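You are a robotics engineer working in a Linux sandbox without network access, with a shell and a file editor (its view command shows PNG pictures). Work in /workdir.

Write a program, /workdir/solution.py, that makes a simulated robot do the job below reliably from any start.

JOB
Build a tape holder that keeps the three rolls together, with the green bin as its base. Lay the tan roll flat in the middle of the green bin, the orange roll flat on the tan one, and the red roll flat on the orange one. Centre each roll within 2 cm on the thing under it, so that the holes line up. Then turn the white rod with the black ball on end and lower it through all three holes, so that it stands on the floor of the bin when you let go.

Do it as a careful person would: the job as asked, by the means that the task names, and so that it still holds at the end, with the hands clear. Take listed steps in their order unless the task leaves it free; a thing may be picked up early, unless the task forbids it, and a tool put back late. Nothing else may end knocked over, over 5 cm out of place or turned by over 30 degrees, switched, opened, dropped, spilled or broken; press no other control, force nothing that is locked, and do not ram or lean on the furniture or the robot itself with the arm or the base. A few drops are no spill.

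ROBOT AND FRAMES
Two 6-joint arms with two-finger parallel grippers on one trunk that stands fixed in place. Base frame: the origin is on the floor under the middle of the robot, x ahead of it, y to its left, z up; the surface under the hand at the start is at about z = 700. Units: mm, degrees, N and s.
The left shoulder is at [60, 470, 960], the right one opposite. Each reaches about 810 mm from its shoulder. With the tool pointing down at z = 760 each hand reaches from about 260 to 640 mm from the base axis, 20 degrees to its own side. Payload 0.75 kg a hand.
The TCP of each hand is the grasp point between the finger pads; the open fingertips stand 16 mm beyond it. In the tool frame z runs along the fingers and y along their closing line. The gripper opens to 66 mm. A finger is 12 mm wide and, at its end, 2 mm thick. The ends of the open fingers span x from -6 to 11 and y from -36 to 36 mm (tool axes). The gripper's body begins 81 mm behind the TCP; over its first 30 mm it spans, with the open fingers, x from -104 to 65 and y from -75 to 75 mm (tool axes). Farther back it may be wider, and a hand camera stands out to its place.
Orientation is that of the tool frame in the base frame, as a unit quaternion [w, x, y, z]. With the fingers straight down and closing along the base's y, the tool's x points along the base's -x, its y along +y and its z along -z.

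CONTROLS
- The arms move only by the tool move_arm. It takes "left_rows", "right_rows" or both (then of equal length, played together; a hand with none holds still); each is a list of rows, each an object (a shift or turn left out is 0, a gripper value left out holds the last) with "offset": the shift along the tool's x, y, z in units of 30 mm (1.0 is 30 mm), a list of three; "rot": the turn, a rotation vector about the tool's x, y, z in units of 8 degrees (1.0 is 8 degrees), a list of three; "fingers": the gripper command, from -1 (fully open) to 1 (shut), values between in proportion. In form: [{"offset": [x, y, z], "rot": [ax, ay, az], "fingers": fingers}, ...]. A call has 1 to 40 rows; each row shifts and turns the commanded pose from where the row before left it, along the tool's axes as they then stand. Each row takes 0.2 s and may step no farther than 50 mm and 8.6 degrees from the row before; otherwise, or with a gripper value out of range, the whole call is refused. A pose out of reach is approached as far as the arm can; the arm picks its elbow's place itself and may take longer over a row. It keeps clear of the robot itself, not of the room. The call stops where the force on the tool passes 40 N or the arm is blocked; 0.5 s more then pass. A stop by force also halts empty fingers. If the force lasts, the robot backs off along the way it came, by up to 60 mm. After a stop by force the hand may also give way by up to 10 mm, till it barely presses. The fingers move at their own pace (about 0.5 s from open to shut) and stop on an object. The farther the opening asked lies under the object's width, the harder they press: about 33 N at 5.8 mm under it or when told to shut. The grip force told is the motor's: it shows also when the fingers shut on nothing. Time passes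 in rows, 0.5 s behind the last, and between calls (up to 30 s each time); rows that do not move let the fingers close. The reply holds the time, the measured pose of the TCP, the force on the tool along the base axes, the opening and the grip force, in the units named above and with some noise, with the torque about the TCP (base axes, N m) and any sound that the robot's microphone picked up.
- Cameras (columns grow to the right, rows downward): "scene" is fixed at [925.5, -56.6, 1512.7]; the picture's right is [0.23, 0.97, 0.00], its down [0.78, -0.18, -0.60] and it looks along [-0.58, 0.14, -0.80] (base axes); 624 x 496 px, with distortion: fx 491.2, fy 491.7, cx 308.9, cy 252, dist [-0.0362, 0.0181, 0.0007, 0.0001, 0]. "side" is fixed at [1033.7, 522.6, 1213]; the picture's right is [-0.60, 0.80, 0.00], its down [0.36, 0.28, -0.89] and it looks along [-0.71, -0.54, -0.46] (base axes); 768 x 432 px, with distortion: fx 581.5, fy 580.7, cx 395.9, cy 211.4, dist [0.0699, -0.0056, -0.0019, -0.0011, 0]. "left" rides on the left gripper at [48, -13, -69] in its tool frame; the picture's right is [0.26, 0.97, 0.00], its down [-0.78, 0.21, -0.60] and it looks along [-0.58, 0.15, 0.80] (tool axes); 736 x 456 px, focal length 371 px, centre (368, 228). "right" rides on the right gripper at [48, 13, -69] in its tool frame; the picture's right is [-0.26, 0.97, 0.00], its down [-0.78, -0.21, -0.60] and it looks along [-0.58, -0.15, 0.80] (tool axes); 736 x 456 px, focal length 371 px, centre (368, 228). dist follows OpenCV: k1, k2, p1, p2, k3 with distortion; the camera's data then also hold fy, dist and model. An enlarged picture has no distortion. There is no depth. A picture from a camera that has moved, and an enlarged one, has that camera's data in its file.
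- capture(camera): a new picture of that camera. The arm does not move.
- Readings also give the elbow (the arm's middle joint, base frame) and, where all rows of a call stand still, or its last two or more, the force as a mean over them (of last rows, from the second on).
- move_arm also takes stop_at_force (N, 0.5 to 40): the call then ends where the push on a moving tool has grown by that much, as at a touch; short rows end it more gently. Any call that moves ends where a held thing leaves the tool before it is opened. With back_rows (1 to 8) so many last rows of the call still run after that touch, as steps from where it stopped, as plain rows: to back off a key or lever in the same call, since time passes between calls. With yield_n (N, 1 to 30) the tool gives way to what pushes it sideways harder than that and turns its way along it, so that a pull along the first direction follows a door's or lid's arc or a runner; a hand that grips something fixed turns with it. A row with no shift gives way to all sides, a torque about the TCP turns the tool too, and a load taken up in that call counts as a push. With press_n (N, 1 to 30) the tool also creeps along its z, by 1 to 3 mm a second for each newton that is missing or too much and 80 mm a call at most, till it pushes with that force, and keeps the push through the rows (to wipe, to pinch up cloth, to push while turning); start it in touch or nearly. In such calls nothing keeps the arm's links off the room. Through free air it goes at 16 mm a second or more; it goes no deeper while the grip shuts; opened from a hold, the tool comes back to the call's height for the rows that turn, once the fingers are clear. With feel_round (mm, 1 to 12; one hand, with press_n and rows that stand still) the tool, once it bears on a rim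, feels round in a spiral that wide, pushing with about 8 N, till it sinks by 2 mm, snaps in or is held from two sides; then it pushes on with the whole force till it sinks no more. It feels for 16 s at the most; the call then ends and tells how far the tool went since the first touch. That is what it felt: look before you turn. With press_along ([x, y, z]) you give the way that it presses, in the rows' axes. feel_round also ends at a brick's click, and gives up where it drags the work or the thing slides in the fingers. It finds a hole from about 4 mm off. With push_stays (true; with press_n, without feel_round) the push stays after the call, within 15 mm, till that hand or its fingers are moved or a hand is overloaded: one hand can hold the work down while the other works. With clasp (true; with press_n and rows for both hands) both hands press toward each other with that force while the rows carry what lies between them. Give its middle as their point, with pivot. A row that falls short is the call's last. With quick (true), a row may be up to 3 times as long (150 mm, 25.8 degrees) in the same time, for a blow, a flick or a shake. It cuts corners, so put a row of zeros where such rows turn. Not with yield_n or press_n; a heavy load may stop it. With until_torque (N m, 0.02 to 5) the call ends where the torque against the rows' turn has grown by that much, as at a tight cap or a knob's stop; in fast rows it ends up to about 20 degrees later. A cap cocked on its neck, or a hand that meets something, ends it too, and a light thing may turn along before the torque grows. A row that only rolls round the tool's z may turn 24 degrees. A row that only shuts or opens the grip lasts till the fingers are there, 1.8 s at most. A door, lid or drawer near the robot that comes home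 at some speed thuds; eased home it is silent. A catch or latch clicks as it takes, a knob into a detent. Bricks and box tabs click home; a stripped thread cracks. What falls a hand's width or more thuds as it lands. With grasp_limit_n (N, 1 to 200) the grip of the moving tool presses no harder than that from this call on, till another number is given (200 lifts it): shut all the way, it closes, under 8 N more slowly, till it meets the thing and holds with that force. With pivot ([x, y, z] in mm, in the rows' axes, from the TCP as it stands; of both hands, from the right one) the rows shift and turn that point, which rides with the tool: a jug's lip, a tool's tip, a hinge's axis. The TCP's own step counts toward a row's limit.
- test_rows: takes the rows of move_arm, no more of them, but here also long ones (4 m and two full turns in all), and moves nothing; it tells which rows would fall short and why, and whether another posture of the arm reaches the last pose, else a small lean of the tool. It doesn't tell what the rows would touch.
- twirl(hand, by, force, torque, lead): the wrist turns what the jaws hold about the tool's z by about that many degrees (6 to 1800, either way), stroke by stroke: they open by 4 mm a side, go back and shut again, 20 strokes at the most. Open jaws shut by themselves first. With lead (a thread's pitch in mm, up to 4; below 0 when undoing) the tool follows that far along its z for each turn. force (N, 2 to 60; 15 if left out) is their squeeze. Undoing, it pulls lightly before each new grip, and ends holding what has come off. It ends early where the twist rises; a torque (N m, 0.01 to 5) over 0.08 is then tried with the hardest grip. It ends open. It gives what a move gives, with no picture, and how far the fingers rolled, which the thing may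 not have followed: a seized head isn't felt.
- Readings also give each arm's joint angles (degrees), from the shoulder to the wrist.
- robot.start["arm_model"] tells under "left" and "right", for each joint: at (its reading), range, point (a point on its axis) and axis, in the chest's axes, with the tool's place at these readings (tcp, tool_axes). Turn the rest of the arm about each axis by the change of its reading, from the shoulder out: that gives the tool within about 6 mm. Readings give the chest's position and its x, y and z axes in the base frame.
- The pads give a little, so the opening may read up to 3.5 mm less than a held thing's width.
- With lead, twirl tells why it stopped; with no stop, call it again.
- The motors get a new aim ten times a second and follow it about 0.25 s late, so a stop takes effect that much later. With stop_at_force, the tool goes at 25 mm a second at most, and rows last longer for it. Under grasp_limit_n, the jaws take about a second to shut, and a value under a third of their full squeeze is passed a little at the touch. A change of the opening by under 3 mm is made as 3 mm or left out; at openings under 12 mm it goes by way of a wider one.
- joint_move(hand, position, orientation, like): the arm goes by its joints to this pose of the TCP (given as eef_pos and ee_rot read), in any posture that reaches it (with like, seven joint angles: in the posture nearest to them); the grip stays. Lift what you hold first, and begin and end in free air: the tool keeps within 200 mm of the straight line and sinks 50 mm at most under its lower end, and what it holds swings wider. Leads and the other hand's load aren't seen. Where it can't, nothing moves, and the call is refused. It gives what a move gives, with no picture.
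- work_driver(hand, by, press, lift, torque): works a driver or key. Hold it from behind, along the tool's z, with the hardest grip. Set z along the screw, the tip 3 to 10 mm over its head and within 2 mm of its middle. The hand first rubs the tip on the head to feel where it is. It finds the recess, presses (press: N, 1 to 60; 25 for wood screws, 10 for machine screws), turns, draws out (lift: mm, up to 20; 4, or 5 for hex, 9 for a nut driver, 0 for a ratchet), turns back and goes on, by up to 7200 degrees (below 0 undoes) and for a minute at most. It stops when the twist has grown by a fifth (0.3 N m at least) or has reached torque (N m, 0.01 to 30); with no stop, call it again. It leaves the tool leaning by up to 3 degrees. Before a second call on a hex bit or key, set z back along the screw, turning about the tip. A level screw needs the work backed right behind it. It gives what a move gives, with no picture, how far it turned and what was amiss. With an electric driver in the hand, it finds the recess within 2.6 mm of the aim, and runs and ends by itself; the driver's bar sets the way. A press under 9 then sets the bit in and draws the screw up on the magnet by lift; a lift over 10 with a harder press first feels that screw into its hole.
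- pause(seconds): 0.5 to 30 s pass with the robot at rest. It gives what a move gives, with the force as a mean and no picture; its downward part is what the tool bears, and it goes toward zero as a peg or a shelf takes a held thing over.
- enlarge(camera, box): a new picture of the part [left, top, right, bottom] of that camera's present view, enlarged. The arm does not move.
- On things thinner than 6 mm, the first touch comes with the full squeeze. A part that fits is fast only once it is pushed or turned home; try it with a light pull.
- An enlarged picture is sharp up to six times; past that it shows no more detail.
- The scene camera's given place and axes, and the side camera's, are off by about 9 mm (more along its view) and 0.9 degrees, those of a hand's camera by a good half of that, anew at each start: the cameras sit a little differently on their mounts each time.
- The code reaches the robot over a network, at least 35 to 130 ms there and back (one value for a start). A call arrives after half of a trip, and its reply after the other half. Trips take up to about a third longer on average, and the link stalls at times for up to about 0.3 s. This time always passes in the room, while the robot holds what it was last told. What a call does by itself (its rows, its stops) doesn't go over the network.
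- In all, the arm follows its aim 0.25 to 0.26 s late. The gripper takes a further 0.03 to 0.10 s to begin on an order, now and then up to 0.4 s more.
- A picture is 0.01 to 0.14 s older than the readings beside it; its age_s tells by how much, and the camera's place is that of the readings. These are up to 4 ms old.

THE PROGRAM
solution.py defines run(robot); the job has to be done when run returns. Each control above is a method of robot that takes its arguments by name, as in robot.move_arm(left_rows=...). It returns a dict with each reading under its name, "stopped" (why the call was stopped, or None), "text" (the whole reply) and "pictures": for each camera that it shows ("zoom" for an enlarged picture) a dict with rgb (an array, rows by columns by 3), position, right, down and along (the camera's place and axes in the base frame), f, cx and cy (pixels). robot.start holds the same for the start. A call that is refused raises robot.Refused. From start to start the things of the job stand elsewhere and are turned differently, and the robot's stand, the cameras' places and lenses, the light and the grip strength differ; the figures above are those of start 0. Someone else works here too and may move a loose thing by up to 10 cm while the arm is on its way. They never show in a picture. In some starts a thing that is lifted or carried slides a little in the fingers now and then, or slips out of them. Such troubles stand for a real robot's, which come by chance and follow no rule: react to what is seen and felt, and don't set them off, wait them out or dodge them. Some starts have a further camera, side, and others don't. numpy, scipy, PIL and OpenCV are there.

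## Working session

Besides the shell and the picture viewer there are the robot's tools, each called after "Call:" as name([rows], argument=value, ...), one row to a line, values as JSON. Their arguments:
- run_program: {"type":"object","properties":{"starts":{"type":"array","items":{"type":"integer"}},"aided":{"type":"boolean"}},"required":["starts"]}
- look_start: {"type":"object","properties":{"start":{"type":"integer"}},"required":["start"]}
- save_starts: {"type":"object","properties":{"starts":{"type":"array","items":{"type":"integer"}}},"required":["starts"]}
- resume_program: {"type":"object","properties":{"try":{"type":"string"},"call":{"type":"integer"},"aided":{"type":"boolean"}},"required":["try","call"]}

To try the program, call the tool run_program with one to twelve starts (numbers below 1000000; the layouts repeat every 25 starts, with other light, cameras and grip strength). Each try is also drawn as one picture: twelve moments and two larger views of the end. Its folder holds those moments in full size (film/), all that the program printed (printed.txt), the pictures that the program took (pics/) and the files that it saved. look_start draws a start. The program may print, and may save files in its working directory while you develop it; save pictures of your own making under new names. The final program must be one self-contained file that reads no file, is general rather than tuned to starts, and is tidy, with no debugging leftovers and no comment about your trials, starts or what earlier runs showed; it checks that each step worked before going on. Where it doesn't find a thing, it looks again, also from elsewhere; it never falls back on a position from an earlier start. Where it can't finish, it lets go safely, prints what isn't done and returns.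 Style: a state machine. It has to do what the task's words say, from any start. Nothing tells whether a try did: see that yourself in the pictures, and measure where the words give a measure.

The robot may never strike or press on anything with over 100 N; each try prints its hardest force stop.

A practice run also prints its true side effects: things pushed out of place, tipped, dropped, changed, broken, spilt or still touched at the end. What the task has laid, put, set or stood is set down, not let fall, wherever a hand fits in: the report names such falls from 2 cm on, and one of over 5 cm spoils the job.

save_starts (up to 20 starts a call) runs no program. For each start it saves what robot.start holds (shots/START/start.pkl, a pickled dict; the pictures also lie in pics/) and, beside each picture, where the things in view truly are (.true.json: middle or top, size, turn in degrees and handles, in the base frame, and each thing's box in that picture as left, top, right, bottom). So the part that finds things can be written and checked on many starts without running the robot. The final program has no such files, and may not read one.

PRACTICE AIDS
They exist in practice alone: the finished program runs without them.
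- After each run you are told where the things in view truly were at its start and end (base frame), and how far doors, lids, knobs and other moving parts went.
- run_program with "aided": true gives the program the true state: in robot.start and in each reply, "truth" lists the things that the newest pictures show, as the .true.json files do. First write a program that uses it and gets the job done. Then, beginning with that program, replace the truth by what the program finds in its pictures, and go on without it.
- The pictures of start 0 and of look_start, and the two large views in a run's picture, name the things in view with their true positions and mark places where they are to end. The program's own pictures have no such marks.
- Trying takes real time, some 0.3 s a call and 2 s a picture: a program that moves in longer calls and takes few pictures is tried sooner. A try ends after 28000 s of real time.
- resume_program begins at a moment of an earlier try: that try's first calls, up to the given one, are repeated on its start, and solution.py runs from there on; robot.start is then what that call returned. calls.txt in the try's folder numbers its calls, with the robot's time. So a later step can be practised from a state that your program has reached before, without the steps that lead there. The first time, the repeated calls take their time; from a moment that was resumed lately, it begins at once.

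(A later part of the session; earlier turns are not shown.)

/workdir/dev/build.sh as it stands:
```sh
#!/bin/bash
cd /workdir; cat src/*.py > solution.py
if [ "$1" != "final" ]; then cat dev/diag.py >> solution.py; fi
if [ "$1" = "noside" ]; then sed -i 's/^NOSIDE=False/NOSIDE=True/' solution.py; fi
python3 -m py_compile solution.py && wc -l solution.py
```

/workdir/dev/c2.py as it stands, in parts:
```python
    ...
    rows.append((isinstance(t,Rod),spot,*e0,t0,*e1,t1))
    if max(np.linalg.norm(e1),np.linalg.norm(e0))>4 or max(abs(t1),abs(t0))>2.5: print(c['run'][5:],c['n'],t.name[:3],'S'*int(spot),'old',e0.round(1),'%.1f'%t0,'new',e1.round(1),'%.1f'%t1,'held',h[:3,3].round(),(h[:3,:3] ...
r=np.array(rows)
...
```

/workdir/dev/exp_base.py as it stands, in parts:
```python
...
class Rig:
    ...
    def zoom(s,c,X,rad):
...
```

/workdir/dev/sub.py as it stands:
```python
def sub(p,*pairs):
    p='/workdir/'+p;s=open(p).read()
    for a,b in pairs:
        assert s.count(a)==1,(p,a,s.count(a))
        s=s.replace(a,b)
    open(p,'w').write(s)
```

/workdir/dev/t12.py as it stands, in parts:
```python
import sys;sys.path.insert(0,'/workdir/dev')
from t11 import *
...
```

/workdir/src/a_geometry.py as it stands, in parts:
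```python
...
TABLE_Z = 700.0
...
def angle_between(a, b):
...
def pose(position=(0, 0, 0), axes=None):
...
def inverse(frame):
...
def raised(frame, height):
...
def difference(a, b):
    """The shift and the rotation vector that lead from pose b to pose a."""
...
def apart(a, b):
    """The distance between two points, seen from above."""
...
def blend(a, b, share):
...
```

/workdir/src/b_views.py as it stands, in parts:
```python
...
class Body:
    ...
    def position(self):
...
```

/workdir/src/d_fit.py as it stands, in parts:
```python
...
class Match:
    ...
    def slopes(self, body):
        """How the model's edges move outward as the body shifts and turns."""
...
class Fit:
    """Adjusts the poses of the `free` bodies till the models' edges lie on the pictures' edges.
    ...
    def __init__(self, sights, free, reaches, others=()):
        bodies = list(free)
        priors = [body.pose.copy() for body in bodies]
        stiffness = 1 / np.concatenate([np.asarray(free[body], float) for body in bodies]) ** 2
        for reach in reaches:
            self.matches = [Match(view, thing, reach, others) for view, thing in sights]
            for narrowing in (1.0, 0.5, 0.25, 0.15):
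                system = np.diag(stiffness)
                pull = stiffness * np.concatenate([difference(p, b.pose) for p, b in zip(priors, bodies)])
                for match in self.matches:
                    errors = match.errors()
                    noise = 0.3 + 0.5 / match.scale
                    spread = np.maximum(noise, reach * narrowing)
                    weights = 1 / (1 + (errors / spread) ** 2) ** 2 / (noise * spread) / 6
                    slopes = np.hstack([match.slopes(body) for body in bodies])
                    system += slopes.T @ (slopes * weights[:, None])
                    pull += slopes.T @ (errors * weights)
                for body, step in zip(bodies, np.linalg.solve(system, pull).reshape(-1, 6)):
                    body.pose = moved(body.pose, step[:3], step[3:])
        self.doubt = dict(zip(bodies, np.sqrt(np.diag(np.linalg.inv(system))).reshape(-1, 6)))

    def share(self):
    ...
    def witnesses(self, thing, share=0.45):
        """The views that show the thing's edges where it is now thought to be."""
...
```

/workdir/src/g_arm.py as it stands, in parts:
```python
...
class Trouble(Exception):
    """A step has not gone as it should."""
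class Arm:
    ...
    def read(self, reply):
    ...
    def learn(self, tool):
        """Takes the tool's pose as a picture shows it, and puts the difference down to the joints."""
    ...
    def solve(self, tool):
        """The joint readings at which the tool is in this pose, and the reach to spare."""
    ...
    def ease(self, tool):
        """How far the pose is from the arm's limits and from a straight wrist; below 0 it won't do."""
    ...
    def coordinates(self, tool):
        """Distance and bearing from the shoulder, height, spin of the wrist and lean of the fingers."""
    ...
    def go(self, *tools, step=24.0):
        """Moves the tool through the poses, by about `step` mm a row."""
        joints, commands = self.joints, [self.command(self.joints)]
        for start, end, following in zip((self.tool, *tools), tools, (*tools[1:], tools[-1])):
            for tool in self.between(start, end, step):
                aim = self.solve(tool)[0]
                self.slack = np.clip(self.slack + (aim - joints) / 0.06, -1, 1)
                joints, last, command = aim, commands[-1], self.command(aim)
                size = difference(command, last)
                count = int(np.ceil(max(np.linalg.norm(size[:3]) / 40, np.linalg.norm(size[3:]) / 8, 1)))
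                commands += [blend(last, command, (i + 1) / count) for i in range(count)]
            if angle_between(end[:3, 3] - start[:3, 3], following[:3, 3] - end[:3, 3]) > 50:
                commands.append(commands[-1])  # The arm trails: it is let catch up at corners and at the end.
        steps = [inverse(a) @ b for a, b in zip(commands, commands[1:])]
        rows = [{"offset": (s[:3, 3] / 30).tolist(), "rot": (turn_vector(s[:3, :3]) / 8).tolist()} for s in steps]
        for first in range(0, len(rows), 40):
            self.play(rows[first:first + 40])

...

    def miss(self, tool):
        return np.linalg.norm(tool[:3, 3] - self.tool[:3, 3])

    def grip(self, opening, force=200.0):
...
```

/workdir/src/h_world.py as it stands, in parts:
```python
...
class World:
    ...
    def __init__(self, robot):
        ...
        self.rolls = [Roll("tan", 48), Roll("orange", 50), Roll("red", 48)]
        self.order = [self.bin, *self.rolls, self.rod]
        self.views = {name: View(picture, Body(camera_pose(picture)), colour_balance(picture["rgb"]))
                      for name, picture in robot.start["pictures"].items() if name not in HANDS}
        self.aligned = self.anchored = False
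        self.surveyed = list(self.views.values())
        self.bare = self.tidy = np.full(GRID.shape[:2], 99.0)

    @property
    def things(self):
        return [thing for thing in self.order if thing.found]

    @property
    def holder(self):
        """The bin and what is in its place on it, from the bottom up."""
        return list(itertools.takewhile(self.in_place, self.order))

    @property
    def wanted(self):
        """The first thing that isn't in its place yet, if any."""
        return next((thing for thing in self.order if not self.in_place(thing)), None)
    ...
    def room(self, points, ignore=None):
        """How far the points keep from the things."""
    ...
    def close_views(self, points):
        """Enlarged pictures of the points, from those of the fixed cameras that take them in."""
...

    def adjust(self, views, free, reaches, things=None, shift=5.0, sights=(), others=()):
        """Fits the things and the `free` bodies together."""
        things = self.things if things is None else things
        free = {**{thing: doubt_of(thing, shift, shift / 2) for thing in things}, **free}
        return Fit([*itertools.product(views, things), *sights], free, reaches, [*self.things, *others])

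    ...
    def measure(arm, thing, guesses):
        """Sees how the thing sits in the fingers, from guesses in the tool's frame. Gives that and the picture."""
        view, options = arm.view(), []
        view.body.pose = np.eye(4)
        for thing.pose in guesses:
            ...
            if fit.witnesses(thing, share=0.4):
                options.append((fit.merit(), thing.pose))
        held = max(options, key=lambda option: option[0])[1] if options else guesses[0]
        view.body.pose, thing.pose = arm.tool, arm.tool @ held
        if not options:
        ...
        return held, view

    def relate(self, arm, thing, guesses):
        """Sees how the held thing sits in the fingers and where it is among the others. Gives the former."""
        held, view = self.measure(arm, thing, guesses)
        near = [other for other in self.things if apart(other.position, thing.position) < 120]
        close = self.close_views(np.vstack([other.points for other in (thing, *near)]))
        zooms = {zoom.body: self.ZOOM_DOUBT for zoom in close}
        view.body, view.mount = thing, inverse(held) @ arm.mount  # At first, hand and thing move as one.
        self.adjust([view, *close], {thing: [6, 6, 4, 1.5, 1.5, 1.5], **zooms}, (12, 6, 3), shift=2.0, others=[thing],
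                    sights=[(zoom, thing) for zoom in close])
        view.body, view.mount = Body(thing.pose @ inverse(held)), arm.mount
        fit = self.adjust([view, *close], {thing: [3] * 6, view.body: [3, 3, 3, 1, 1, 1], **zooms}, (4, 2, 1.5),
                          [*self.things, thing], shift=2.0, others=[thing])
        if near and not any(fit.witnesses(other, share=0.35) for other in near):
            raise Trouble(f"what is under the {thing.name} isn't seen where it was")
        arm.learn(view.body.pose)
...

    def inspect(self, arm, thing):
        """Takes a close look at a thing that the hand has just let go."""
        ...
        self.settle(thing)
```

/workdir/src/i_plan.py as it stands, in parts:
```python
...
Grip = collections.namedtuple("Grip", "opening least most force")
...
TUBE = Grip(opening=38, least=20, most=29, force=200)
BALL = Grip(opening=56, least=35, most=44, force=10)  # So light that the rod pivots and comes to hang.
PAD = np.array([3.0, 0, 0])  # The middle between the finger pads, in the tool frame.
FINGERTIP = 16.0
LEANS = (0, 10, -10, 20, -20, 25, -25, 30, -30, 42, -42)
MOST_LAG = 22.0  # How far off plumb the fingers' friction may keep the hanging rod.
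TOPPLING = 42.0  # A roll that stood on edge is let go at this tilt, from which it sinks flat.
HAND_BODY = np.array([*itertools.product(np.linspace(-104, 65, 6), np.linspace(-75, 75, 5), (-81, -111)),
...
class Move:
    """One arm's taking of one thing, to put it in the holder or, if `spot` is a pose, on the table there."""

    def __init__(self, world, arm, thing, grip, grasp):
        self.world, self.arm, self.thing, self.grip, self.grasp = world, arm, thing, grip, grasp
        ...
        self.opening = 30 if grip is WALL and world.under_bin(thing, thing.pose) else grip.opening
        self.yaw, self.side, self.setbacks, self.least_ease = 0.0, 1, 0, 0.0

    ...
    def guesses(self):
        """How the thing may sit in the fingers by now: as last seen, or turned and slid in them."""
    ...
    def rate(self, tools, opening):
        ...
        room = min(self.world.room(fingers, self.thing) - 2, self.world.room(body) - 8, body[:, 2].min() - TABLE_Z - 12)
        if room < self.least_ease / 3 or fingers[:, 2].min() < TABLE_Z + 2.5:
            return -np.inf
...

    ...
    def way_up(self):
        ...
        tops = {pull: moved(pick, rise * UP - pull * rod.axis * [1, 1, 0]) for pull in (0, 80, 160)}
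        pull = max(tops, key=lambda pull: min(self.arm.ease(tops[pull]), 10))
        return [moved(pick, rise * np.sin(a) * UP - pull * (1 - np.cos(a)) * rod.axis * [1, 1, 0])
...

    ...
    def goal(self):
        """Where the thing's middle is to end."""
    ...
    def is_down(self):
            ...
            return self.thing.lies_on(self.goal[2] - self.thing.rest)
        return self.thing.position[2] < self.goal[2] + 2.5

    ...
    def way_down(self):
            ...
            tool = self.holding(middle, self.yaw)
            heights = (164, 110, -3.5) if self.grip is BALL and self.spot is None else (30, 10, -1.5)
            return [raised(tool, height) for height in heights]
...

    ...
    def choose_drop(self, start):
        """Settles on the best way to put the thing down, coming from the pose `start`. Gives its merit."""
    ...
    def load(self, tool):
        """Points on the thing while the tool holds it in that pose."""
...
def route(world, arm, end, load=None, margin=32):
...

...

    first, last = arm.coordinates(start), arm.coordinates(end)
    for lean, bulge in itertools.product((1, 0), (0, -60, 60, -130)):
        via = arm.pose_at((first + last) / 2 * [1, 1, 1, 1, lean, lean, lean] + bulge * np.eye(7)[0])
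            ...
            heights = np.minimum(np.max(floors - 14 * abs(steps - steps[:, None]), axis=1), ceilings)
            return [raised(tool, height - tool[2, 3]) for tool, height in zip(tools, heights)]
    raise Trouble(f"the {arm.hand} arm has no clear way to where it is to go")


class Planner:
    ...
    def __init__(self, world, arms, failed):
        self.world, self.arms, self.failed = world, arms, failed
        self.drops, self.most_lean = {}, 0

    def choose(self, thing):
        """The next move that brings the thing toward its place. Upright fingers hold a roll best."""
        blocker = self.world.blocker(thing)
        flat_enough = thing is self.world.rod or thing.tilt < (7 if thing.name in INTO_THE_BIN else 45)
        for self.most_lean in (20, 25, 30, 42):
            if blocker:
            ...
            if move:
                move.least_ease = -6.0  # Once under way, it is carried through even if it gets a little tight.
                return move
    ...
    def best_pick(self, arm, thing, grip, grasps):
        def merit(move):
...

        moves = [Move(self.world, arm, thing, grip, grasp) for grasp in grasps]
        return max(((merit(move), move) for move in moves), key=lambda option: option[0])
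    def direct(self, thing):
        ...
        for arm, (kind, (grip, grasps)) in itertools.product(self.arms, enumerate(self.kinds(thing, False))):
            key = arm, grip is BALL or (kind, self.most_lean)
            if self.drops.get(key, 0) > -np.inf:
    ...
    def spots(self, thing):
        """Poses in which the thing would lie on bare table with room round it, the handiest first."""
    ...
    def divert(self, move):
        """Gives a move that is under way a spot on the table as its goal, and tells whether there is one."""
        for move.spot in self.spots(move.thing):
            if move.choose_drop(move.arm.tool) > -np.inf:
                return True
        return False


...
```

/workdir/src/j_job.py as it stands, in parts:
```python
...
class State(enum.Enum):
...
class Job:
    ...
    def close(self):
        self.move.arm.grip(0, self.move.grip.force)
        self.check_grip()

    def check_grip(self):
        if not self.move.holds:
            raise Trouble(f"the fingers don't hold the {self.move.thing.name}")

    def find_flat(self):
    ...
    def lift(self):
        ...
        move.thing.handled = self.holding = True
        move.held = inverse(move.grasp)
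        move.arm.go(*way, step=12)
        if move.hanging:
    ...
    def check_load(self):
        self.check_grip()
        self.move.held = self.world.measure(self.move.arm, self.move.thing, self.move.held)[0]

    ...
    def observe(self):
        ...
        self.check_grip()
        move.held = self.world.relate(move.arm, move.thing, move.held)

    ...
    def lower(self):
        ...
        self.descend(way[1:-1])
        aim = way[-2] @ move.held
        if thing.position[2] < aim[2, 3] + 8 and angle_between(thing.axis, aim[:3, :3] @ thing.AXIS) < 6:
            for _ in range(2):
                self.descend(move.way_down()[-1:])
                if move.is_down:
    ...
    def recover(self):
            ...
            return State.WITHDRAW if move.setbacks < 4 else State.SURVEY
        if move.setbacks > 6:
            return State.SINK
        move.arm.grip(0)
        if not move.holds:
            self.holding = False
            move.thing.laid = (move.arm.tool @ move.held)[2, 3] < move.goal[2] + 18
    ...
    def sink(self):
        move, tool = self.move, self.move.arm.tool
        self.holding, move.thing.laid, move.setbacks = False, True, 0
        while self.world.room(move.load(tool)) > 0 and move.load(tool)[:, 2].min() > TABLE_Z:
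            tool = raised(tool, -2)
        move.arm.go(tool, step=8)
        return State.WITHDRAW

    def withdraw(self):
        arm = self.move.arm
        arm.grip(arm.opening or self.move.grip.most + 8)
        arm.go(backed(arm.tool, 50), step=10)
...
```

View /tmp/m.png

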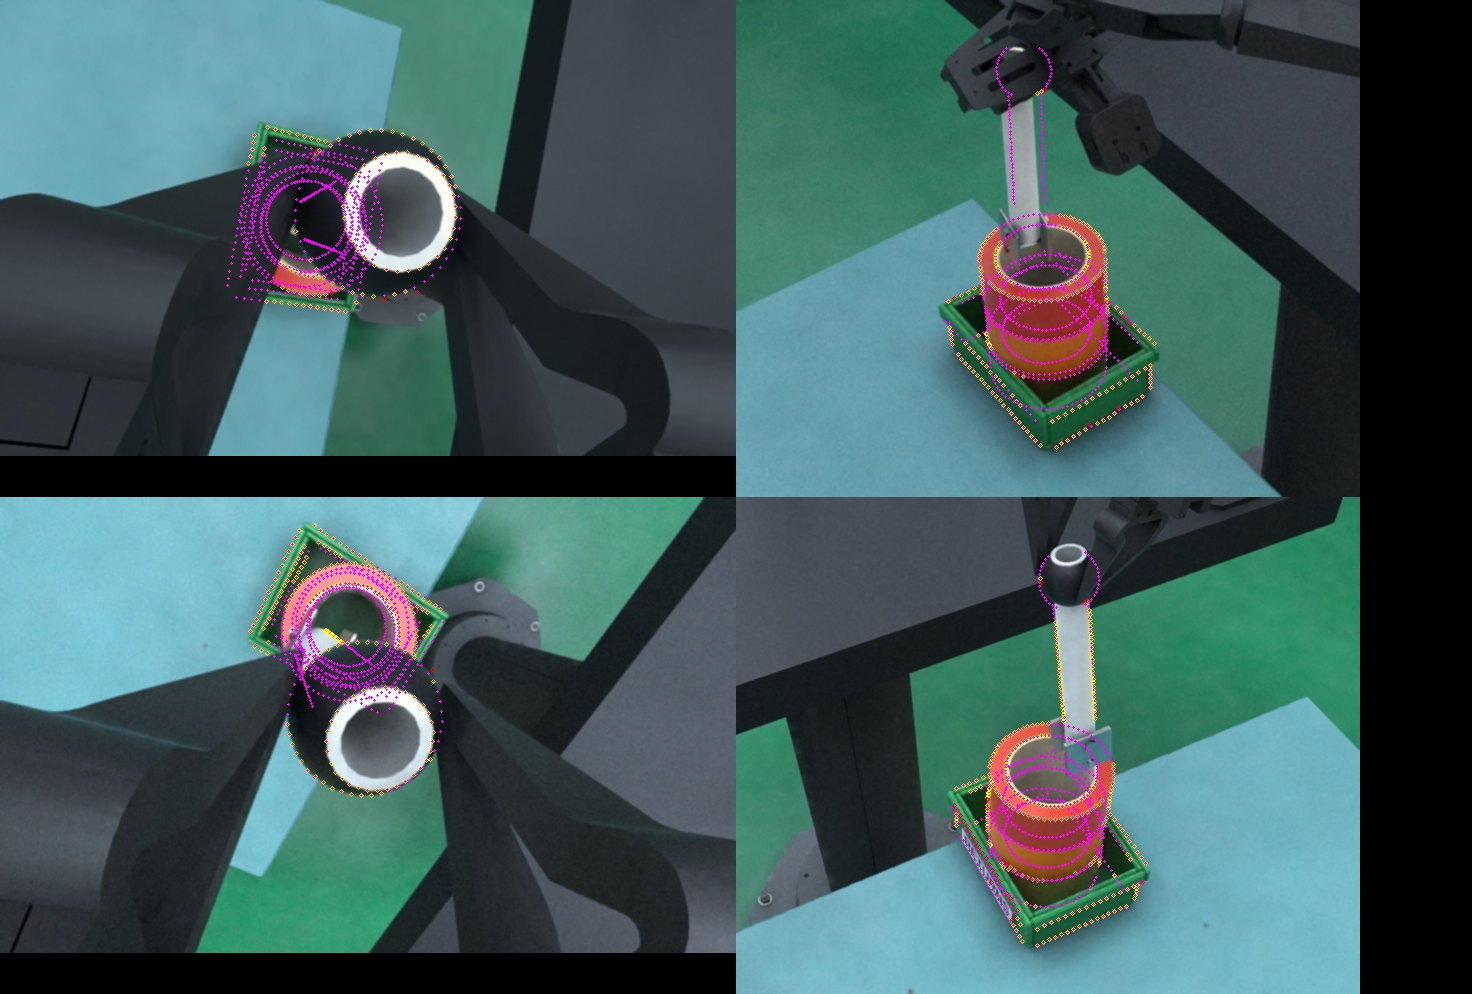

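```bash
cd /workdir/dev && cat > /tmp/e2.py <<'EOF'
import sys;sys.path.insert(0,'/workdir/dev')
from sub import sub
s=open('/workdir/src/h_world.py').read()
a=s.index('    def relate(self');b=s.index('    def inspect(self')
new='''    def relate(self, arm, thing, guesses):
        """Sees how the held thing sits in the fingers and where it is among the others. Gives the former."""
        view = self.measure(arm, thing, guesses)[1]
        near = [other for other in self.things if apart(other.position, thing.position) < 120]
        close = self.close_views(np.vstack([other.points for other in (thing, *near)]))
        free = {thing: [10, 10, 8, 6, 6, 6], view.body: [6, 6, 4, 1.5, 1.5, 1.5],
                **{zoom.body: self.ZOOM_DOUBT for zoom in close}}
        fit = self.adjust([view, *close], free, (14, 8, 4, 2, 1.5), [*self.things, thing], shift=2.0)
        if near and not any(fit.witnesses(other, share=0.35) for other in near):
            raise Trouble(f"what is under the {thing.name} isn't seen where it was")
        arm.learn(view.body.pose)
        return inverse(view.body.pose) @ thing.pose

'''
open('/workdir/src/h_world.py','w').write(s[:a]+new+s[b:])
sub('src/h_world.py',('''    def adjust(self, views, free, reaches, things=None, shift=5.0, sights=(), others=()):''','''    def adjust(self, views, free, reaches, things=None, shift=5.0):'''),
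('''        return Fit([*itertools.product(views, things), *sights], free, reaches, [*self.things, *others])''',
 '''        return Fit(list(itertools.product(views, things)), free, reaches, {*self.things, *things})'''),
('''                options.append((fit.merit(), thing.pose))
        held =''','''                change = difference(thing.pose, guesses[0]) * [0.2, 0.2, 0.2, 0.4, 0.4, 0.4]
                options.append((fit.merit() - np.linalg.norm(change), thing.pose))
        held ='''))
EOF
python3 /tmp/e2.py; export OMP_NUM_THREADS=1; sed -i 's/or max(abs(t1),abs(t0))>2.5:/or max(abs(t1),abs(t0))>2.5 and not(spot and isinstance(t,Rod)):/' c2.py; (python3 c2.py 015_start1 > /tmp/c1.txt 2>&1 &); python3 c2.py 014_ '015_start[2-9]'; sleep 3; cat /tmp/c1.txt
```

```text
015_start2 154 rod  old [ 0.6 -1.3  0.1] -2.8 new [ 1.  -1.5 -0.6] -4.0 held [-42. -11.  72.] [ 28.   8. -49.]
015_start3 22 tan  old [-3.7  1.7 17.4] 14.1 new [ 0.5 -0.1  0.4] 0.2 held [  2. -43.  32.] [  3.  -1. -57.]
015_start3 26 tan  old [-3.7 -0.   6.4] -6.4 new [0.4 0.  0.7] 0.4 held [  2. -43.  32.] [  3.  -1. -57.]
015_start3 30 tan  old [-3.5  1.9  3.4] -5.9 new [-0.2 -0.4  0.5] -0.1 held [  1. -43.  32.] [  3.  -1. -57.]
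015_start3 189 rod  old [-1.3 -2.6 -1.9] -3.5 new [-0.7 -1.9 -2. ] -0.6 held [ 1.  1. 83.] [  1.   0. -57.]
015_start3 193 rod  old [-0.8 -2.4 -1.7] 1.0 new [-1.5 -2.9 -2.4] 2.0 held [ 3. -0. 83.] [  0.   1. -57.]
015_start3 201 rod  old [-0.2 -4.9 -0.5] -3.2 new [ 0.2 -0.4 -0.6] -1.0 held [ 2.  1. 83.] [  1.   0. -57.]
015_start7 166 rod  old [-0.7 -1.  -3.7] -1.2 new [-0.8 -0.7 -4.5] -0.2 held [-54.   0.  61.] [ 39.   0. -42.]
roll 106 median|old| [0.34 0.43 0.46 0.23] new [0.34 0.38 0.44 0.21] rms [0.78 0.6  1.92 1.64] [0.44 0.55 0.56 0.3 ]
rod 35 median|old| [0.53 0.95 1.42 0.58] new [0.45 0.87 1.17 0.59] rms [0.69 1.42 1.72 1.1 ] [0.66 1.27 1.65 1.04]
015_start10 194 rod  old [ 7.4 15.4 -7.4] -11.0 new [-1.3 -0.7 -4.5] -4.4 held [ -8. -13.  82.] [  5.   8. -56.]
015_start12 157 rod  old [-13.2   4.8   3.6] -1.2 new [-11.8   4.7   3.6] -2.4 held [-51.  -7.  69.] [ 35.   6. -44.]
015_start12 161 rod  old [-0.6 -0.2  4.2] 0.3 new [-0.5  0.   4.5] 0.2 held [-51.  -9.  69.] [ 35.   7. -44.]
015_start12 165 rod  old [ 0.1 -0.5  3.9] -0.3 new [ 0.1 -0.4  4.2] -0.3 held [-51.  -9.  69.] [ 35.   7. -44.]
015_start13 87 ora  old [ 6.5  1.4 14. ] 20.1 new [ 0.1 -0.2  0. ] 0.5 held [-6. 41. 38.] [  5.   4. -57.]
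015_start13 99 ora S old [4.8 2.6 3.7] -7.6 new [ 0.   0.9 -0.3] -0.5 held [-4. 43. 36.] [  2.   1. -57.]
015_start13 103 ora S old [ 2.3  0.9 -2.5] -11.1 new [-0.4  0.4 -0.6] -0.1 held [-4. 43. 36.] [  2.   1. -57.]
015_start14 253 rod  old [-3.5  1.1 -1.6] -0.9 new [-0.6 -0.  -1.1] -2.9 held [-34.  -9.  87.] [ 19.   7. -53.]
roll 59 median|old| [0.31 0.36 0.27 0.22] new [0.36 0.35 0.25 0.21] rms [1.04 0.66 1.9  2.65] [0.47 0.63 0.48 0.27]
rod 17 median|old| [0.6  0.54 1.65 0.55] new [0.63 0.3  1.13 0.65] rms [3.81 4.03 2.72 2.79] [2.92 1.38 2.26 1.57]
```

```bash
cd /workdir/dev && cat > /tmp/e3.py <<'EOF'
import sys;sys.path.insert(0,'/workdir/dev')
from sub import sub
sub('src/d_fit.py',('''        bodies = list(free)
        priors = [body.pose.copy() for body in bodies]
''','''        self.before = {body: body.pose for body in free}
'''),
('''for body in bodies]) ** 2''','''for body in free]) ** 2'''),
('''np.concatenate([difference(p, b.pose) for p, b in zip(priors, bodies)])''','''np.concatenate([difference(self.before[body], body.pose) for body in free])'''),
('''np.hstack([match.slopes(body) for body in bodies])''','''np.hstack([match.slopes(body) for body in free])'''),
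('''zip(bodies, np.linalg.solve''','''zip(free, np.linalg.solve'''),
('''        self.doubt = dict(zip(bodies, np.sqrt(np.diag(np.linalg.inv(system))).reshape(-1, 6)))
''','''
    def undo(self):
        for body, frame in self.before.items():
            body.pose = frame
'''))
sub('src/h_world.py',('''        fit = self.adjust([view, *close], free, (14, 8, 4, 2, 1.5), [*self.things, thing], shift=2.0)
        if near and not any(fit.witnesses(other, share=0.35) for other in near):
''','''        views, things = [view, *close], [*self.things, thing]
        fit = self.adjust(views, free, (14, 8, 4, 2, 1.5), things, shift=2.0)
        merit, settled = fit.merit(), not near or any(fit.witnesses(other, share=0.35) for other in near)
        if close and not set(close) & set(fit.witnesses(thing)):  # The hand may be farther off than thought.
            wider = self.adjust(views, free, (30, 14, 8, 4, 2, 1.5), things, shift=2.0)
            if wider.merit() < merit + 10:
                wider.undo()
        if not settled:
'''))
EOF
python3 /tmp/e3.py; grep -n "\.doubt" ../src/*.py; grep -n "pose\[.*\] *[-+]\?= " ../src/*.py; export OMP_NUM_THREADS=1; (python3 c2.py 015_start1 > /tmp/c1.txt 2>&1 &); python3 c2.py 014_ '015_start[2-9]' | tail -2; sleep 3; cat /tmp/c1.txt
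```

```text
roll 106 median|old| [0.34 0.43 0.46 0.23] new [0.34 0.38 0.44 0.21] rms [0.78 0.6  1.92 1.64] [0.44 0.55 0.56 0.3 ]
rod 35 median|old| [0.53 0.95 1.42 0.58] new [0.45 0.87 1.17 0.59] rms [0.69 1.42 1.72 1.1 ] [0.66 1.27 1.65 1.04]
015_start10 194 rod  old [ 7.4 15.4 -7.4] -11.0 new [-1.3 -0.7 -4.5] -4.4 held [ -8. -13.  82.] [  5.   8. -56.]
015_start12 157 rod  old [-13.2   4.8   3.6] -1.2 new [-0.3 -0.2  3. ] -3.2 held [-51.  -8.  69.] [ 35.   7. -44.]
015_start12 161 rod  old [-0.6 -0.2  4.2] 0.3 new [-0.5  0.   4.5] 0.2 held [-51.  -9.  69.] [ 35.   7. -44.]
015_start12 165 rod  old [ 0.1 -0.5  3.9] -0.3 new [ 0.1 -0.4  4.2] -0.3 held [-51.  -9.  69.] [ 35.   7. -44.]
015_start13 87 ora  old [ 6.5  1.4 14. ] 20.1 new [ 0.1 -0.2  0. ] 0.5 held [-6. 41. 38.] [  5.   4. -57.]
015_start13 99 ora S old [4.8 2.6 3.7] -7.6 new [ 0.   0.9 -0.3] -0.5 held [-4. 43. 36.] [  2.   1. -57.]
015_start13 103 ora S old [ 2.3  0.9 -2.5] -11.1 new [-0.4  0.4 -0.6] -0.1 held [-4. 43. 36.] [  2.   1. -57.]
015_start14 253 rod  old [-3.5  1.1 -1.6] -0.9 new [-0.6 -0.  -1.1] -2.9 held [-34.  -9.  87.] [ 19.   7. -53.]
roll 59 median|old| [0.31 0.36 0.27 0.22] new [0.36 0.35 0.25 0.21] rms [1.04 0.66 1.9  2.65] [0.47 0.63 0.48 0.27]
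rod 17 median|old| [0.6  0.54 1.65 0.55] new [0.49 0.29 1.13 0.65] rms [3.81 4.03 2.72 2.79] [0.63 0.77 2.21 1.65]
```

```bash
cd /workdir/dev && cat > /tmp/e4.py <<'EOF'
import sys;sys.path.insert(0,'/workdir/dev')
from sub import sub
sub('src/h_world.py',('''        merit, settled = fit.merit(), not near or any(fit.witnesses(other, share=0.35) for other in near)
''',''),
('''            wider = self.adjust(views, free, (30, 14, 8, 4, 2, 1.5), things, shift=2.0)
            if wider.merit() < merit + 10:
                wider.undo()
        if not settled:
''','''            merit, wider = fit.merit(), self.adjust(views, free, (30, 14, 8, 4, 2, 1.5), things, shift=2.0)
            if wider.merit() > merit + 10:
                fit = wider
            else:
                wider.undo()
        if near and not any(fit.witnesses(other, share=0.35) for other in near):
'''))
sub('src/g_arm.py',('''                aim = self.solve(tool)[0]
                self.slack = np.clip(self.slack + (aim - joints) / 0.06, -1, 1)
                joints, last, command = aim, commands[-1], self.command(aim)
                size = difference(command, last)
                count = int(np.ceil(max(np.linalg.norm(size[:3]) / 40, np.linalg.norm(size[3:]) / 8, 1)))
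                commands += [blend(last, command, (i + 1) / count) for i in range(count)]
''','''                aim, spare = self.solve(tool)
                self.slack = np.clip(self.slack + (aim - joints) / 0.06, -1, 1)
                last, command = commands[-1], self.command(aim)
                size = difference(command, last)
                bend = abs(aim[2] - joints[2]) / (2 + max(spare, 0) / 10)  # A stretched elbow has to go slowly.
                count = int(np.ceil(max(np.linalg.norm(size[:3]) / 40, np.linalg.norm(size[3:]) / 8, bend, 1)))
                commands += [blend(last, command, (i + 1) / count) for i in range(count)]
                joints = aim
'''),
('''    def miss(self, tool):''','''    @property
    def empty(self):
        return self.width < 8

    def miss(self, tool):'''))
sub('src/i_plan.py',
('BALL = Grip(opening=56, least=35, most=44, force=10)','BALL = Grip(opening=56, least=33, most=44, force=10)'),
('LEANS = (0, 10, -10, 20, -20, 25, -25, 30, -30, 42, -42)','LEANS = (0, 10, -10, 20, -20, 25, -25, 30, -30, 36, -36, 42, -42)'),
('''    @property
    def holds(self):
        return self.grip.least < self.arm.width < self.grip.most

''',''),
('if room < self.least_ease / 3 or','if room < min(self.least_ease, 0) / 3 or'),
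('''        return self.thing.position[2] < self.goal[2] + 2.5''','''        return self.thing.position[2] < self.goal[2] + 7'''),
('(164, 110, -3.5)','(164, 110, -4.5)'),
('''        self.drops, self.most_lean = {}, 0
''','''        self.drops, self.most_lean, self.least_ease = {}, 0, 0
'''),
('''        """The next move that brings the thing toward its place. Upright fingers hold a roll best."""''',
 '''        """The next move that brings the thing toward its place.

        Upright fingers hold a roll best, but a stretched arm takes its own friction for a push.
        """'''),
('''        for self.most_lean in (20, 25, 30, 42):''','''        for self.most_lean, self.least_ease in ((20, 16), (30, 16), (30, 9), (42, 9), (42, 0)):'''),
('''move.least_ease = -6.0  #''','''move.least_ease = -8.0  #'''),
('''        moves = [Move(self.world, arm, thing, grip, grasp) for grasp in grasps]''',
 '''        moves = [Move(self.world, arm, thing, grip, grasp, self.least_ease) for grasp in grasps]'''),
('''    def __init__(self, world, arm, thing, grip, grasp):''','''    def __init__(self, world, arm, thing, grip, grasp, least_ease):'''),
('''self.least_ease = 0.0, 1, 0, 0.0''','''self.least_ease = 0.0, 1, 0, least_ease'''),
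('''            key = arm, grip is BALL or (kind, self.most_lean)''','''            key = arm, self.least_ease, grip is BALL or (kind, self.most_lean)'''),
('''pull = max(tops, key=lambda pull: min(self.arm.ease(tops[pull]), 10))''','''pull = max(tops, key=lambda pull: min(self.arm.ease(tops[pull]), 22))'''),
('''        for move.spot in self.spots(move.thing):
            if move.choose_drop(move.arm.tool) > -np.inf:
                return True
        return False
''','''        spots = self.spots(move.thing)
        for move.least_ease, move.spot in itertools.product((16, 0), spots):
            if move.choose_drop(move.arm.tool) > -np.inf:
                move.least_ease = -8.0
                return True
        return False
'''),
# route: prefer ways that are not stretched
('''    first, last = arm.coordinates(start), arm.coordinates(end)
''','''    first, last, options = arm.coordinates(start), arm.coordinates(end), []
'''),
('''            return [raised(tool, height - tool[2, 3]) for tool, height in zip(tools, heights)]
    raise Trouble(f"the {arm.hand} arm has no clear way to where it is to go")
''','''            tools = [raised(tool, height - tool[2, 3]) for tool, height in zip(tools, heights)]
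            strains = [max(25 - arm.solve(tool)[1], 0) for tool in tools]
            if max(strains) <= max(strains[0], strains[-1]) + 2:
                return tools
            options.append((max(strains), tools))
    if not options:
        raise Trouble(f"the {arm.hand} arm has no clear way to where it is to go")
    return min(options, key=lambda option: option[0])[1]
'''))
sub('src/j_job.py',
('''        self.move.arm.grip(0, self.move.grip.force)
        self.check_grip()

    def check_grip(self):
        if not self.move.holds:
            raise Trouble(f"the fingers don't hold the {self.move.thing.name}")
''','''        arm, grip = self.move.arm, self.move.grip
        arm.grip(0, grip.force)
        if not grip.least < arm.width < grip.most:
            raise Trouble(f"the fingers have no good hold on the {self.move.thing.name}")

    def check_grip(self):
        if self.move.arm.empty:
            raise Trouble(f"the {self.move.thing.name} has left the fingers")
'''),
('''self.move.thing, self.move.held)[0]''','''self.move.thing, self.move.guesses())[0]'''),
('''move.arm, move.thing, move.held)''','''move.arm, move.thing, move.guesses())'''),
('''        aim = way[-2] @ move.held
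        if thing.position[2] < aim[2, 3] + 8 and angle_between(thing.axis, aim[:3, :3] @ thing.AXIS) < 6:
            for _ in range(2):
''','''        aim = way[-2] @ move.held
        if thing.position[2] < aim[2, 3] + 8 and angle_between(thing.axis, aim[:3, :3] @ thing.AXIS) < 6:
            for _ in range(3):
'''),
('''        if move.setbacks > 6:
            return State.SINK
        move.arm.grip(0)
        if not move.holds:
''','''        if move.setbacks > 8:
            return State.SINK
        move.arm.grip(0)
        if move.arm.empty:
'''),
('''        move, tool = self.move, self.move.arm.tool
        self.holding, move.thing.laid, move.setbacks = False, True, 0
        while self.world.room(move.load(tool)) > 0 and move.load(tool)[:, 2].min() > TABLE_Z:
            tool = raised(tool, -2)
        move.arm.go(tool, step=8)
        return State.WITHDRAW
''','''        move, tool = self.move, self.move.arm.tool
        self.holding, move.thing.laid, move.setbacks = False, True, 0
        while self.world.room(move.load(tool)) > 0 and move.load(tool)[:, 2].min() > TABLE_Z:
            tool = raised(tool, -2)
        for _ in range(4):
            with contextlib.suppress(Trouble):
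                move.arm.go(tool, step=6)
                break
        return State.WITHDRAW
'''))
EOF
python3 /tmp/e4.py && ./build.sh; export OMP_NUM_THREADS=1; (python3 t12.py $(seq 0 12) > /tmp/p1.txt 2>&1 &); timeout 560 python3 t12.py $(seq 13 24) > /tmp/p2.txt 2>&1; cat /tmp/p1.txt /tmp/p2.txt | cut -c1-110
```

```text
1972 solution.py
Traceback (most recent call last):
  File "/workdir/dev/t12.py", line 11, in <module>
    r=Fake(n);W=World(r);W.survey()
  File "/workdir/dev/t11.py", line 5, in __init__
    s.start=pickle.load(open(f'shots/{n}/start.pkl','rb'));TT=[]
                        ~~~~^^^^^^^^^^^^^^^^^^^^^^^^^^^^^
FileNotFoundError: [Errno 2] No such file or directory: 'shots/0/start.pkl'
Traceback (most recent call last):
  File "/workdir/dev/t12.py", line 11, in <module>
    r=Fake(n);W=World(r);W.survey()
  File "/workdir/dev/t11.py", line 5, in __init__
    s.start=pickle.load(open(f'shots/{n}/start.pkl','rb'));TT=[]
                        ~~~~^^^^^^^^^^^^^^^^^^^^^^^^^^^^^
FileNotFoundError: [Errno 2] No such file or directory: 'shots/13/start.pkl'
```

```bash
cd /workdir; export OMP_NUM_THREADS=1; (python3 dev/t12.py $(seq 0 12) > /tmp/p1.txt 2>&1 &); timeout 560 python3 dev/t12.py $(seq 13 24) > /tmp/p2.txt 2>&1; sleep 15; cat /tmp/p1.txt /tmp/p2.txt | sed 's/ pick//; s/spin/s/g; s/lean/l/; s/ merit/ m/' | awk '{k=$1; $1=""; if (k!=p) printf "\n%s:", k; printf "%s |", $0; p=k}' | cut -c1-420
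```

```text
 tan l r416 s-112 l-0,-0 e50 -> r571 s-132 e24 0s | ora r r409 s-115 l-0,20 e40 -> r617 s-143 e31 0s | red r r655 s159 l0,25 e17 -> r623 s149 e35 0s | rod l r526 s-77 l-0,0 e69 hang 24 m 76 0s |
1: tan l r344 s-75 l0,-0 e30 -> r565 s-78 e30 0s | ora r r447 s-46 l0,0 e59 -> r536 s39 e40 0s | red r r559 s-20 l-0,0 e36 -> r545 s-24 e41 0s | rod l r535 s16 l0,-0 e60 hang 18 m 81 0s |
2: tan l r465 s58 l0,0 e64 -> r554 s-64 e42 0s | ora r r392 s113 l-0,0 e44 -> r564 s51 e31 0s | red r r561 s-56 l0,-0 e35 -> r491 s-63 e94 0s | rod l r493 s-1 l0,0 e72 hang 36 m 66 0s |
3: tan l r389 s55 l0,0 e42 -> r525 s48 e70 0s | ora r r471 s-37 l-0,-0 e67 -> r550 s132 e45 0s | red r r589 s131 l0,10 e29 -> r550 s125 e55 0s | rod l r433 s32 l0,-0 e53 hang 6 m 86 0s |
4: tan l r437 s66 l-0,-20 e48 -> r613 s19 e39 0s | ora r r406 s-60 l-0,0 e47 -> r550 s-51 e45 0s | red r r560 s108 l0,-0 e35 -> r556 s109 e30 0s | rod l r551 s62 l-8,0 e68 hang 48 m 53 0s |
5: tan l r348 s-107 l-0,0 e31 -> r556 s16 e39 0s | ora r r442 s-52 l-0,0 e58 -> r543 s-51 e53 SPOT[340. -48.] 6s | ora l r560 s-43 l0,0 e36 -> r528 s-126 e67 0s | red r r555 s-24 l-0,0 e40 -> r486 s-29 e71 SPOT[340. -48.] 3s | red l r545 s-108 l0,0 e50 -> r525 s-104 e61 0s | rod l r496 s-136 l-8,10 e72 hang 30 m 71 0s |
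6: tan l r379 s52 l0,0 e39 -> r563 s134 e33 0s | ora r r374 s-44 l-0,0 e39 -> r524 s38 e51 0s | red r r560 s-37 l-0,0 e36 -> r521 s-41 e64 0s | rod l r598 s-154 l0,10 e21 hang 18 m 79 0s |
7: tan l r477 s47 l-0,0 e68 -> r567 s-75 e28 0s | ora r r378 s111 l0,-0 e40 -> r564 s37 e31 0s | red r r589 s133 l0,10 e29 -> r501 s130 e74 0s | rod l r600 s68 l-8,-20 e42 hang 42 m 60 0s |
8: tan l r460 s54 l-0,-0 e63 -> r535 s-25 e35 0s | ora r r499 s-49 l0,-20 e45 -> r621 s34 e30 0s | red r r551 s91 l-0,20 e41 -> r619 s148 e24 0s | rod l r603 s-106 l12,10 e40 -> r507 s-39 e60 SPOT[508. 240.] 3s | rod l r445 s-46 l0,0 e56 hang 24 m 76 0s |
9: tan l r336 s-83 l-0,-0 e28 -> r470 s-73 e67 0s | ora l r553 s92 l0,-0 e43 -> r384 s110 e46 1s | red r r606 s49 l-0,-20 e32 -> r504 s53 e50 SPOT[364. -24.] 2s | red l r561 s28 l0,0 e34 -> r414 s20 e79 0s | rod l r556 s151 l8,10 e42 hang 6 m 88 0s |
10: tan r r518 s132 l0,-0 e56 -> r439 s102 e58 1s | ora r r346 s-81 l-0,0 e31 -> r529 s-80 e60 0s | red r r530 s-86 l-0,0 e65 -> r529 s-86 e57 0s | rod l r534 s-32 l0,0 e61 -> r564 s119 e31 SPOT[436. 48.] 2s | rod r r583 s48 l-8,-10 e55 hang 6 m 88 0s |
11: tan l r374 s-120 l-0,-0 e38 -> r532 s-73 e63 0s | ora r r480 s-65 l-0,-0 e70 -> r565 s81 e30 0s | red r r602 s-135 l0,10 e17 -> r576 s-136 e34 0s | rod l r592 s-119 l8,-0 e27 hang 6 m 88 0s |
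12: tan l r431 s57 l0,-0 e54 -> r562 s-75 e34 0s | ora r r441 s120 l-0,-0 e58 -> r560 s39 e35 0s | red r r571 s-78 l-0,-10 e31 -> r489 s-81 e96 0s | rod l r547 s-22 l0,0 e48 hang 36 m 61 0s |
13: tan l r389 s-109 l0,-0 e42 -> r553 s-71 e42 0s | ora r r484 s30 l0,10 e81 -> r596 s-141 e26 0s | red l r656 s-20 l-0,-25 e18 -> r497 s-16 e33 0s | rod l r541 s-61 l-0,0 e54 hang 12 m 84 0s |
14: tan l r437 s54 l0,0 e56 -> r569 s28 e27 0s | ora r r420 s-97 l0,10 e53 -> r597 s-126 e18 0s | red r r609 s155 l0,20 e33 -> r610 s149 e33 0s | rod l r603 s97 l-12,-10 e27 -> r592 s-35 e30 SPOT[604. 240.] 2s | rod l r528 s-40 l0,0 e67 hang 24 m 76 0s |
15: tan l r306 s-71 l-0,10 e35 -> r567 s-128 e49 0s | ora r r359 s114 l0,25 e37 -> r639 s152 e30 6s | red r r580 s146 l0,25 e46 -> r635 s143 e17 6s | rod l r437 s1 l-0,-0 e54 hang 42 m 60 0s |
16: tan l r381 s-109 l0,-0 e40 -> r548 s-64 e47 0s | ora r r474 s-55 l-0,-0 e68 -> r549 s54 e34 0s | red r r536 s139 l0,0 e43 -> r551 s140 e35 0s | rod l r621 s-135 l12,10 e27 -> r559 s-71 e24 SPOT[556. 216.] 2s | rod l r537 s-79 l0,0 e58 hang 12 m 85 0s |
17: tan l r418 s65 l0,0 e50 -> r570 s30 e26 0s | ora r r443 s131 l0,-0 e58 -> r547 s-37 e48 0s | red r r561 s-70 l-0,0 e34 -> r533 s-76 e52 0s | rod l r574 s109 l-8,0 e47 hang 24 m 76 0s |
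18: tan l r376 s-122 l-0,-0 e39 -> r534 s-62 e62 0s | ora r r415 s-97 l0,10 e51 -> r597 s-130 e20 0s | red r r543 s-127 l-0,20 e61 -> r601 s-137 e34 0s | rod l r569 s140 l-0,10 e51 hang 6 m 85 0s |
19: tan l r500 s49 l-0,-0 e76 -> r564 s-61 e31 0s | ora r r417 s125 l0,0 e51 -> r554 s119 e41 0s | red r r546 s108 l0,0 e49 -> r553 s126 e33 0s | rod l r674 s130 l-25,23 e17 -> r536 s-81 e35 SPOT[484. 144.] 8s | rod l r529 s-90 l-0,10 e64 hang 36 m 61 0s |
20: tan l r340 s86 l0,0 e29 -> r476 s46 e60 0s | ora r r340 s-73 l-0,10 e43 -> r593 s-127 e23 0s | red r r582 s153 l0,20 e42 -> r603 s144 e38 0s | rod l r567 s146 l0,0 e28 hang 6 m 88 0s |
21: tan l r418 s-125 l-0,-0 e50 -> r552 s-75 e44 0s | ora r r492 s-45 l0,0 e74 -> r566 s40 e30 0s | red r r556 s43 l0,-0 e39 -> r553 s-72 e33 0s | rod l r556 s-66 l8,-0 e64 hang 12 m 85 0s |
22: tan l r400 s-121 l-0,-0 e45 -> r550 s51 e46 0s | ora r r432 s-41 l-0,0 e55 -> r539 s128 e57 0s | red r r520 s130 l0,-0 e60 -> r543 s131 e43 0s | rod l r625 s-117 l12,10 e20 -> r543 s-46 e27 SPOT[508. 168.] 5s | rod l r488 s-53 l8,0 e51 hang 30 m 67 0s |
23: tan l r469 s105 l-0,20 e64 -> r617 s146 e33 0s | ora r r442 s-63 l0,-0 e58 -> r535 s25 e35 0s | red r r556 s34 l-0,-0 e39 -> r546 s-8 e40 0s | rod l r558 s11 l0,-10 e64 hang 48 m 53 0s |
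24: tan l r422 s46 l0,-0 e52 -> r557 s33 e39 0s | ora r r416 s-62 l-0,0 e50 -> r549 s1 e46 0s | red r r515 s-70 l-0,0 e80 -> r556 s-4 e30 0s | rod l r607 s-130 l8,10 e31 hang 18 m 81 0s |
```

```bash
cd /workdir/dev && python3 - <<'EOF'
from sub import sub
sub('src/i_plan.py',('''                move.least_ease = -8.0  # Once under way, it is carried through even if it gets a little tight.
''','''                move.least_ease -= 7  # It is kept even if a closer look shows it to be a little tighter.
'''),('move.least_ease = -8.0','move.least_ease = TIGHTEST'),
('''TOPPLING = 42.0''','''TIGHTEST = -8.0  # The least ease with which a move is carried through once the thing is in the hand.
TOPPLING = 42.0'''))
sub('src/j_job.py',('''        move.held = inverse(move.grasp)
''','''        move.held, move.least_ease = inverse(move.grasp), TIGHTEST
'''))
EOF
./build.sh
```

```text
1973 solution.py
```

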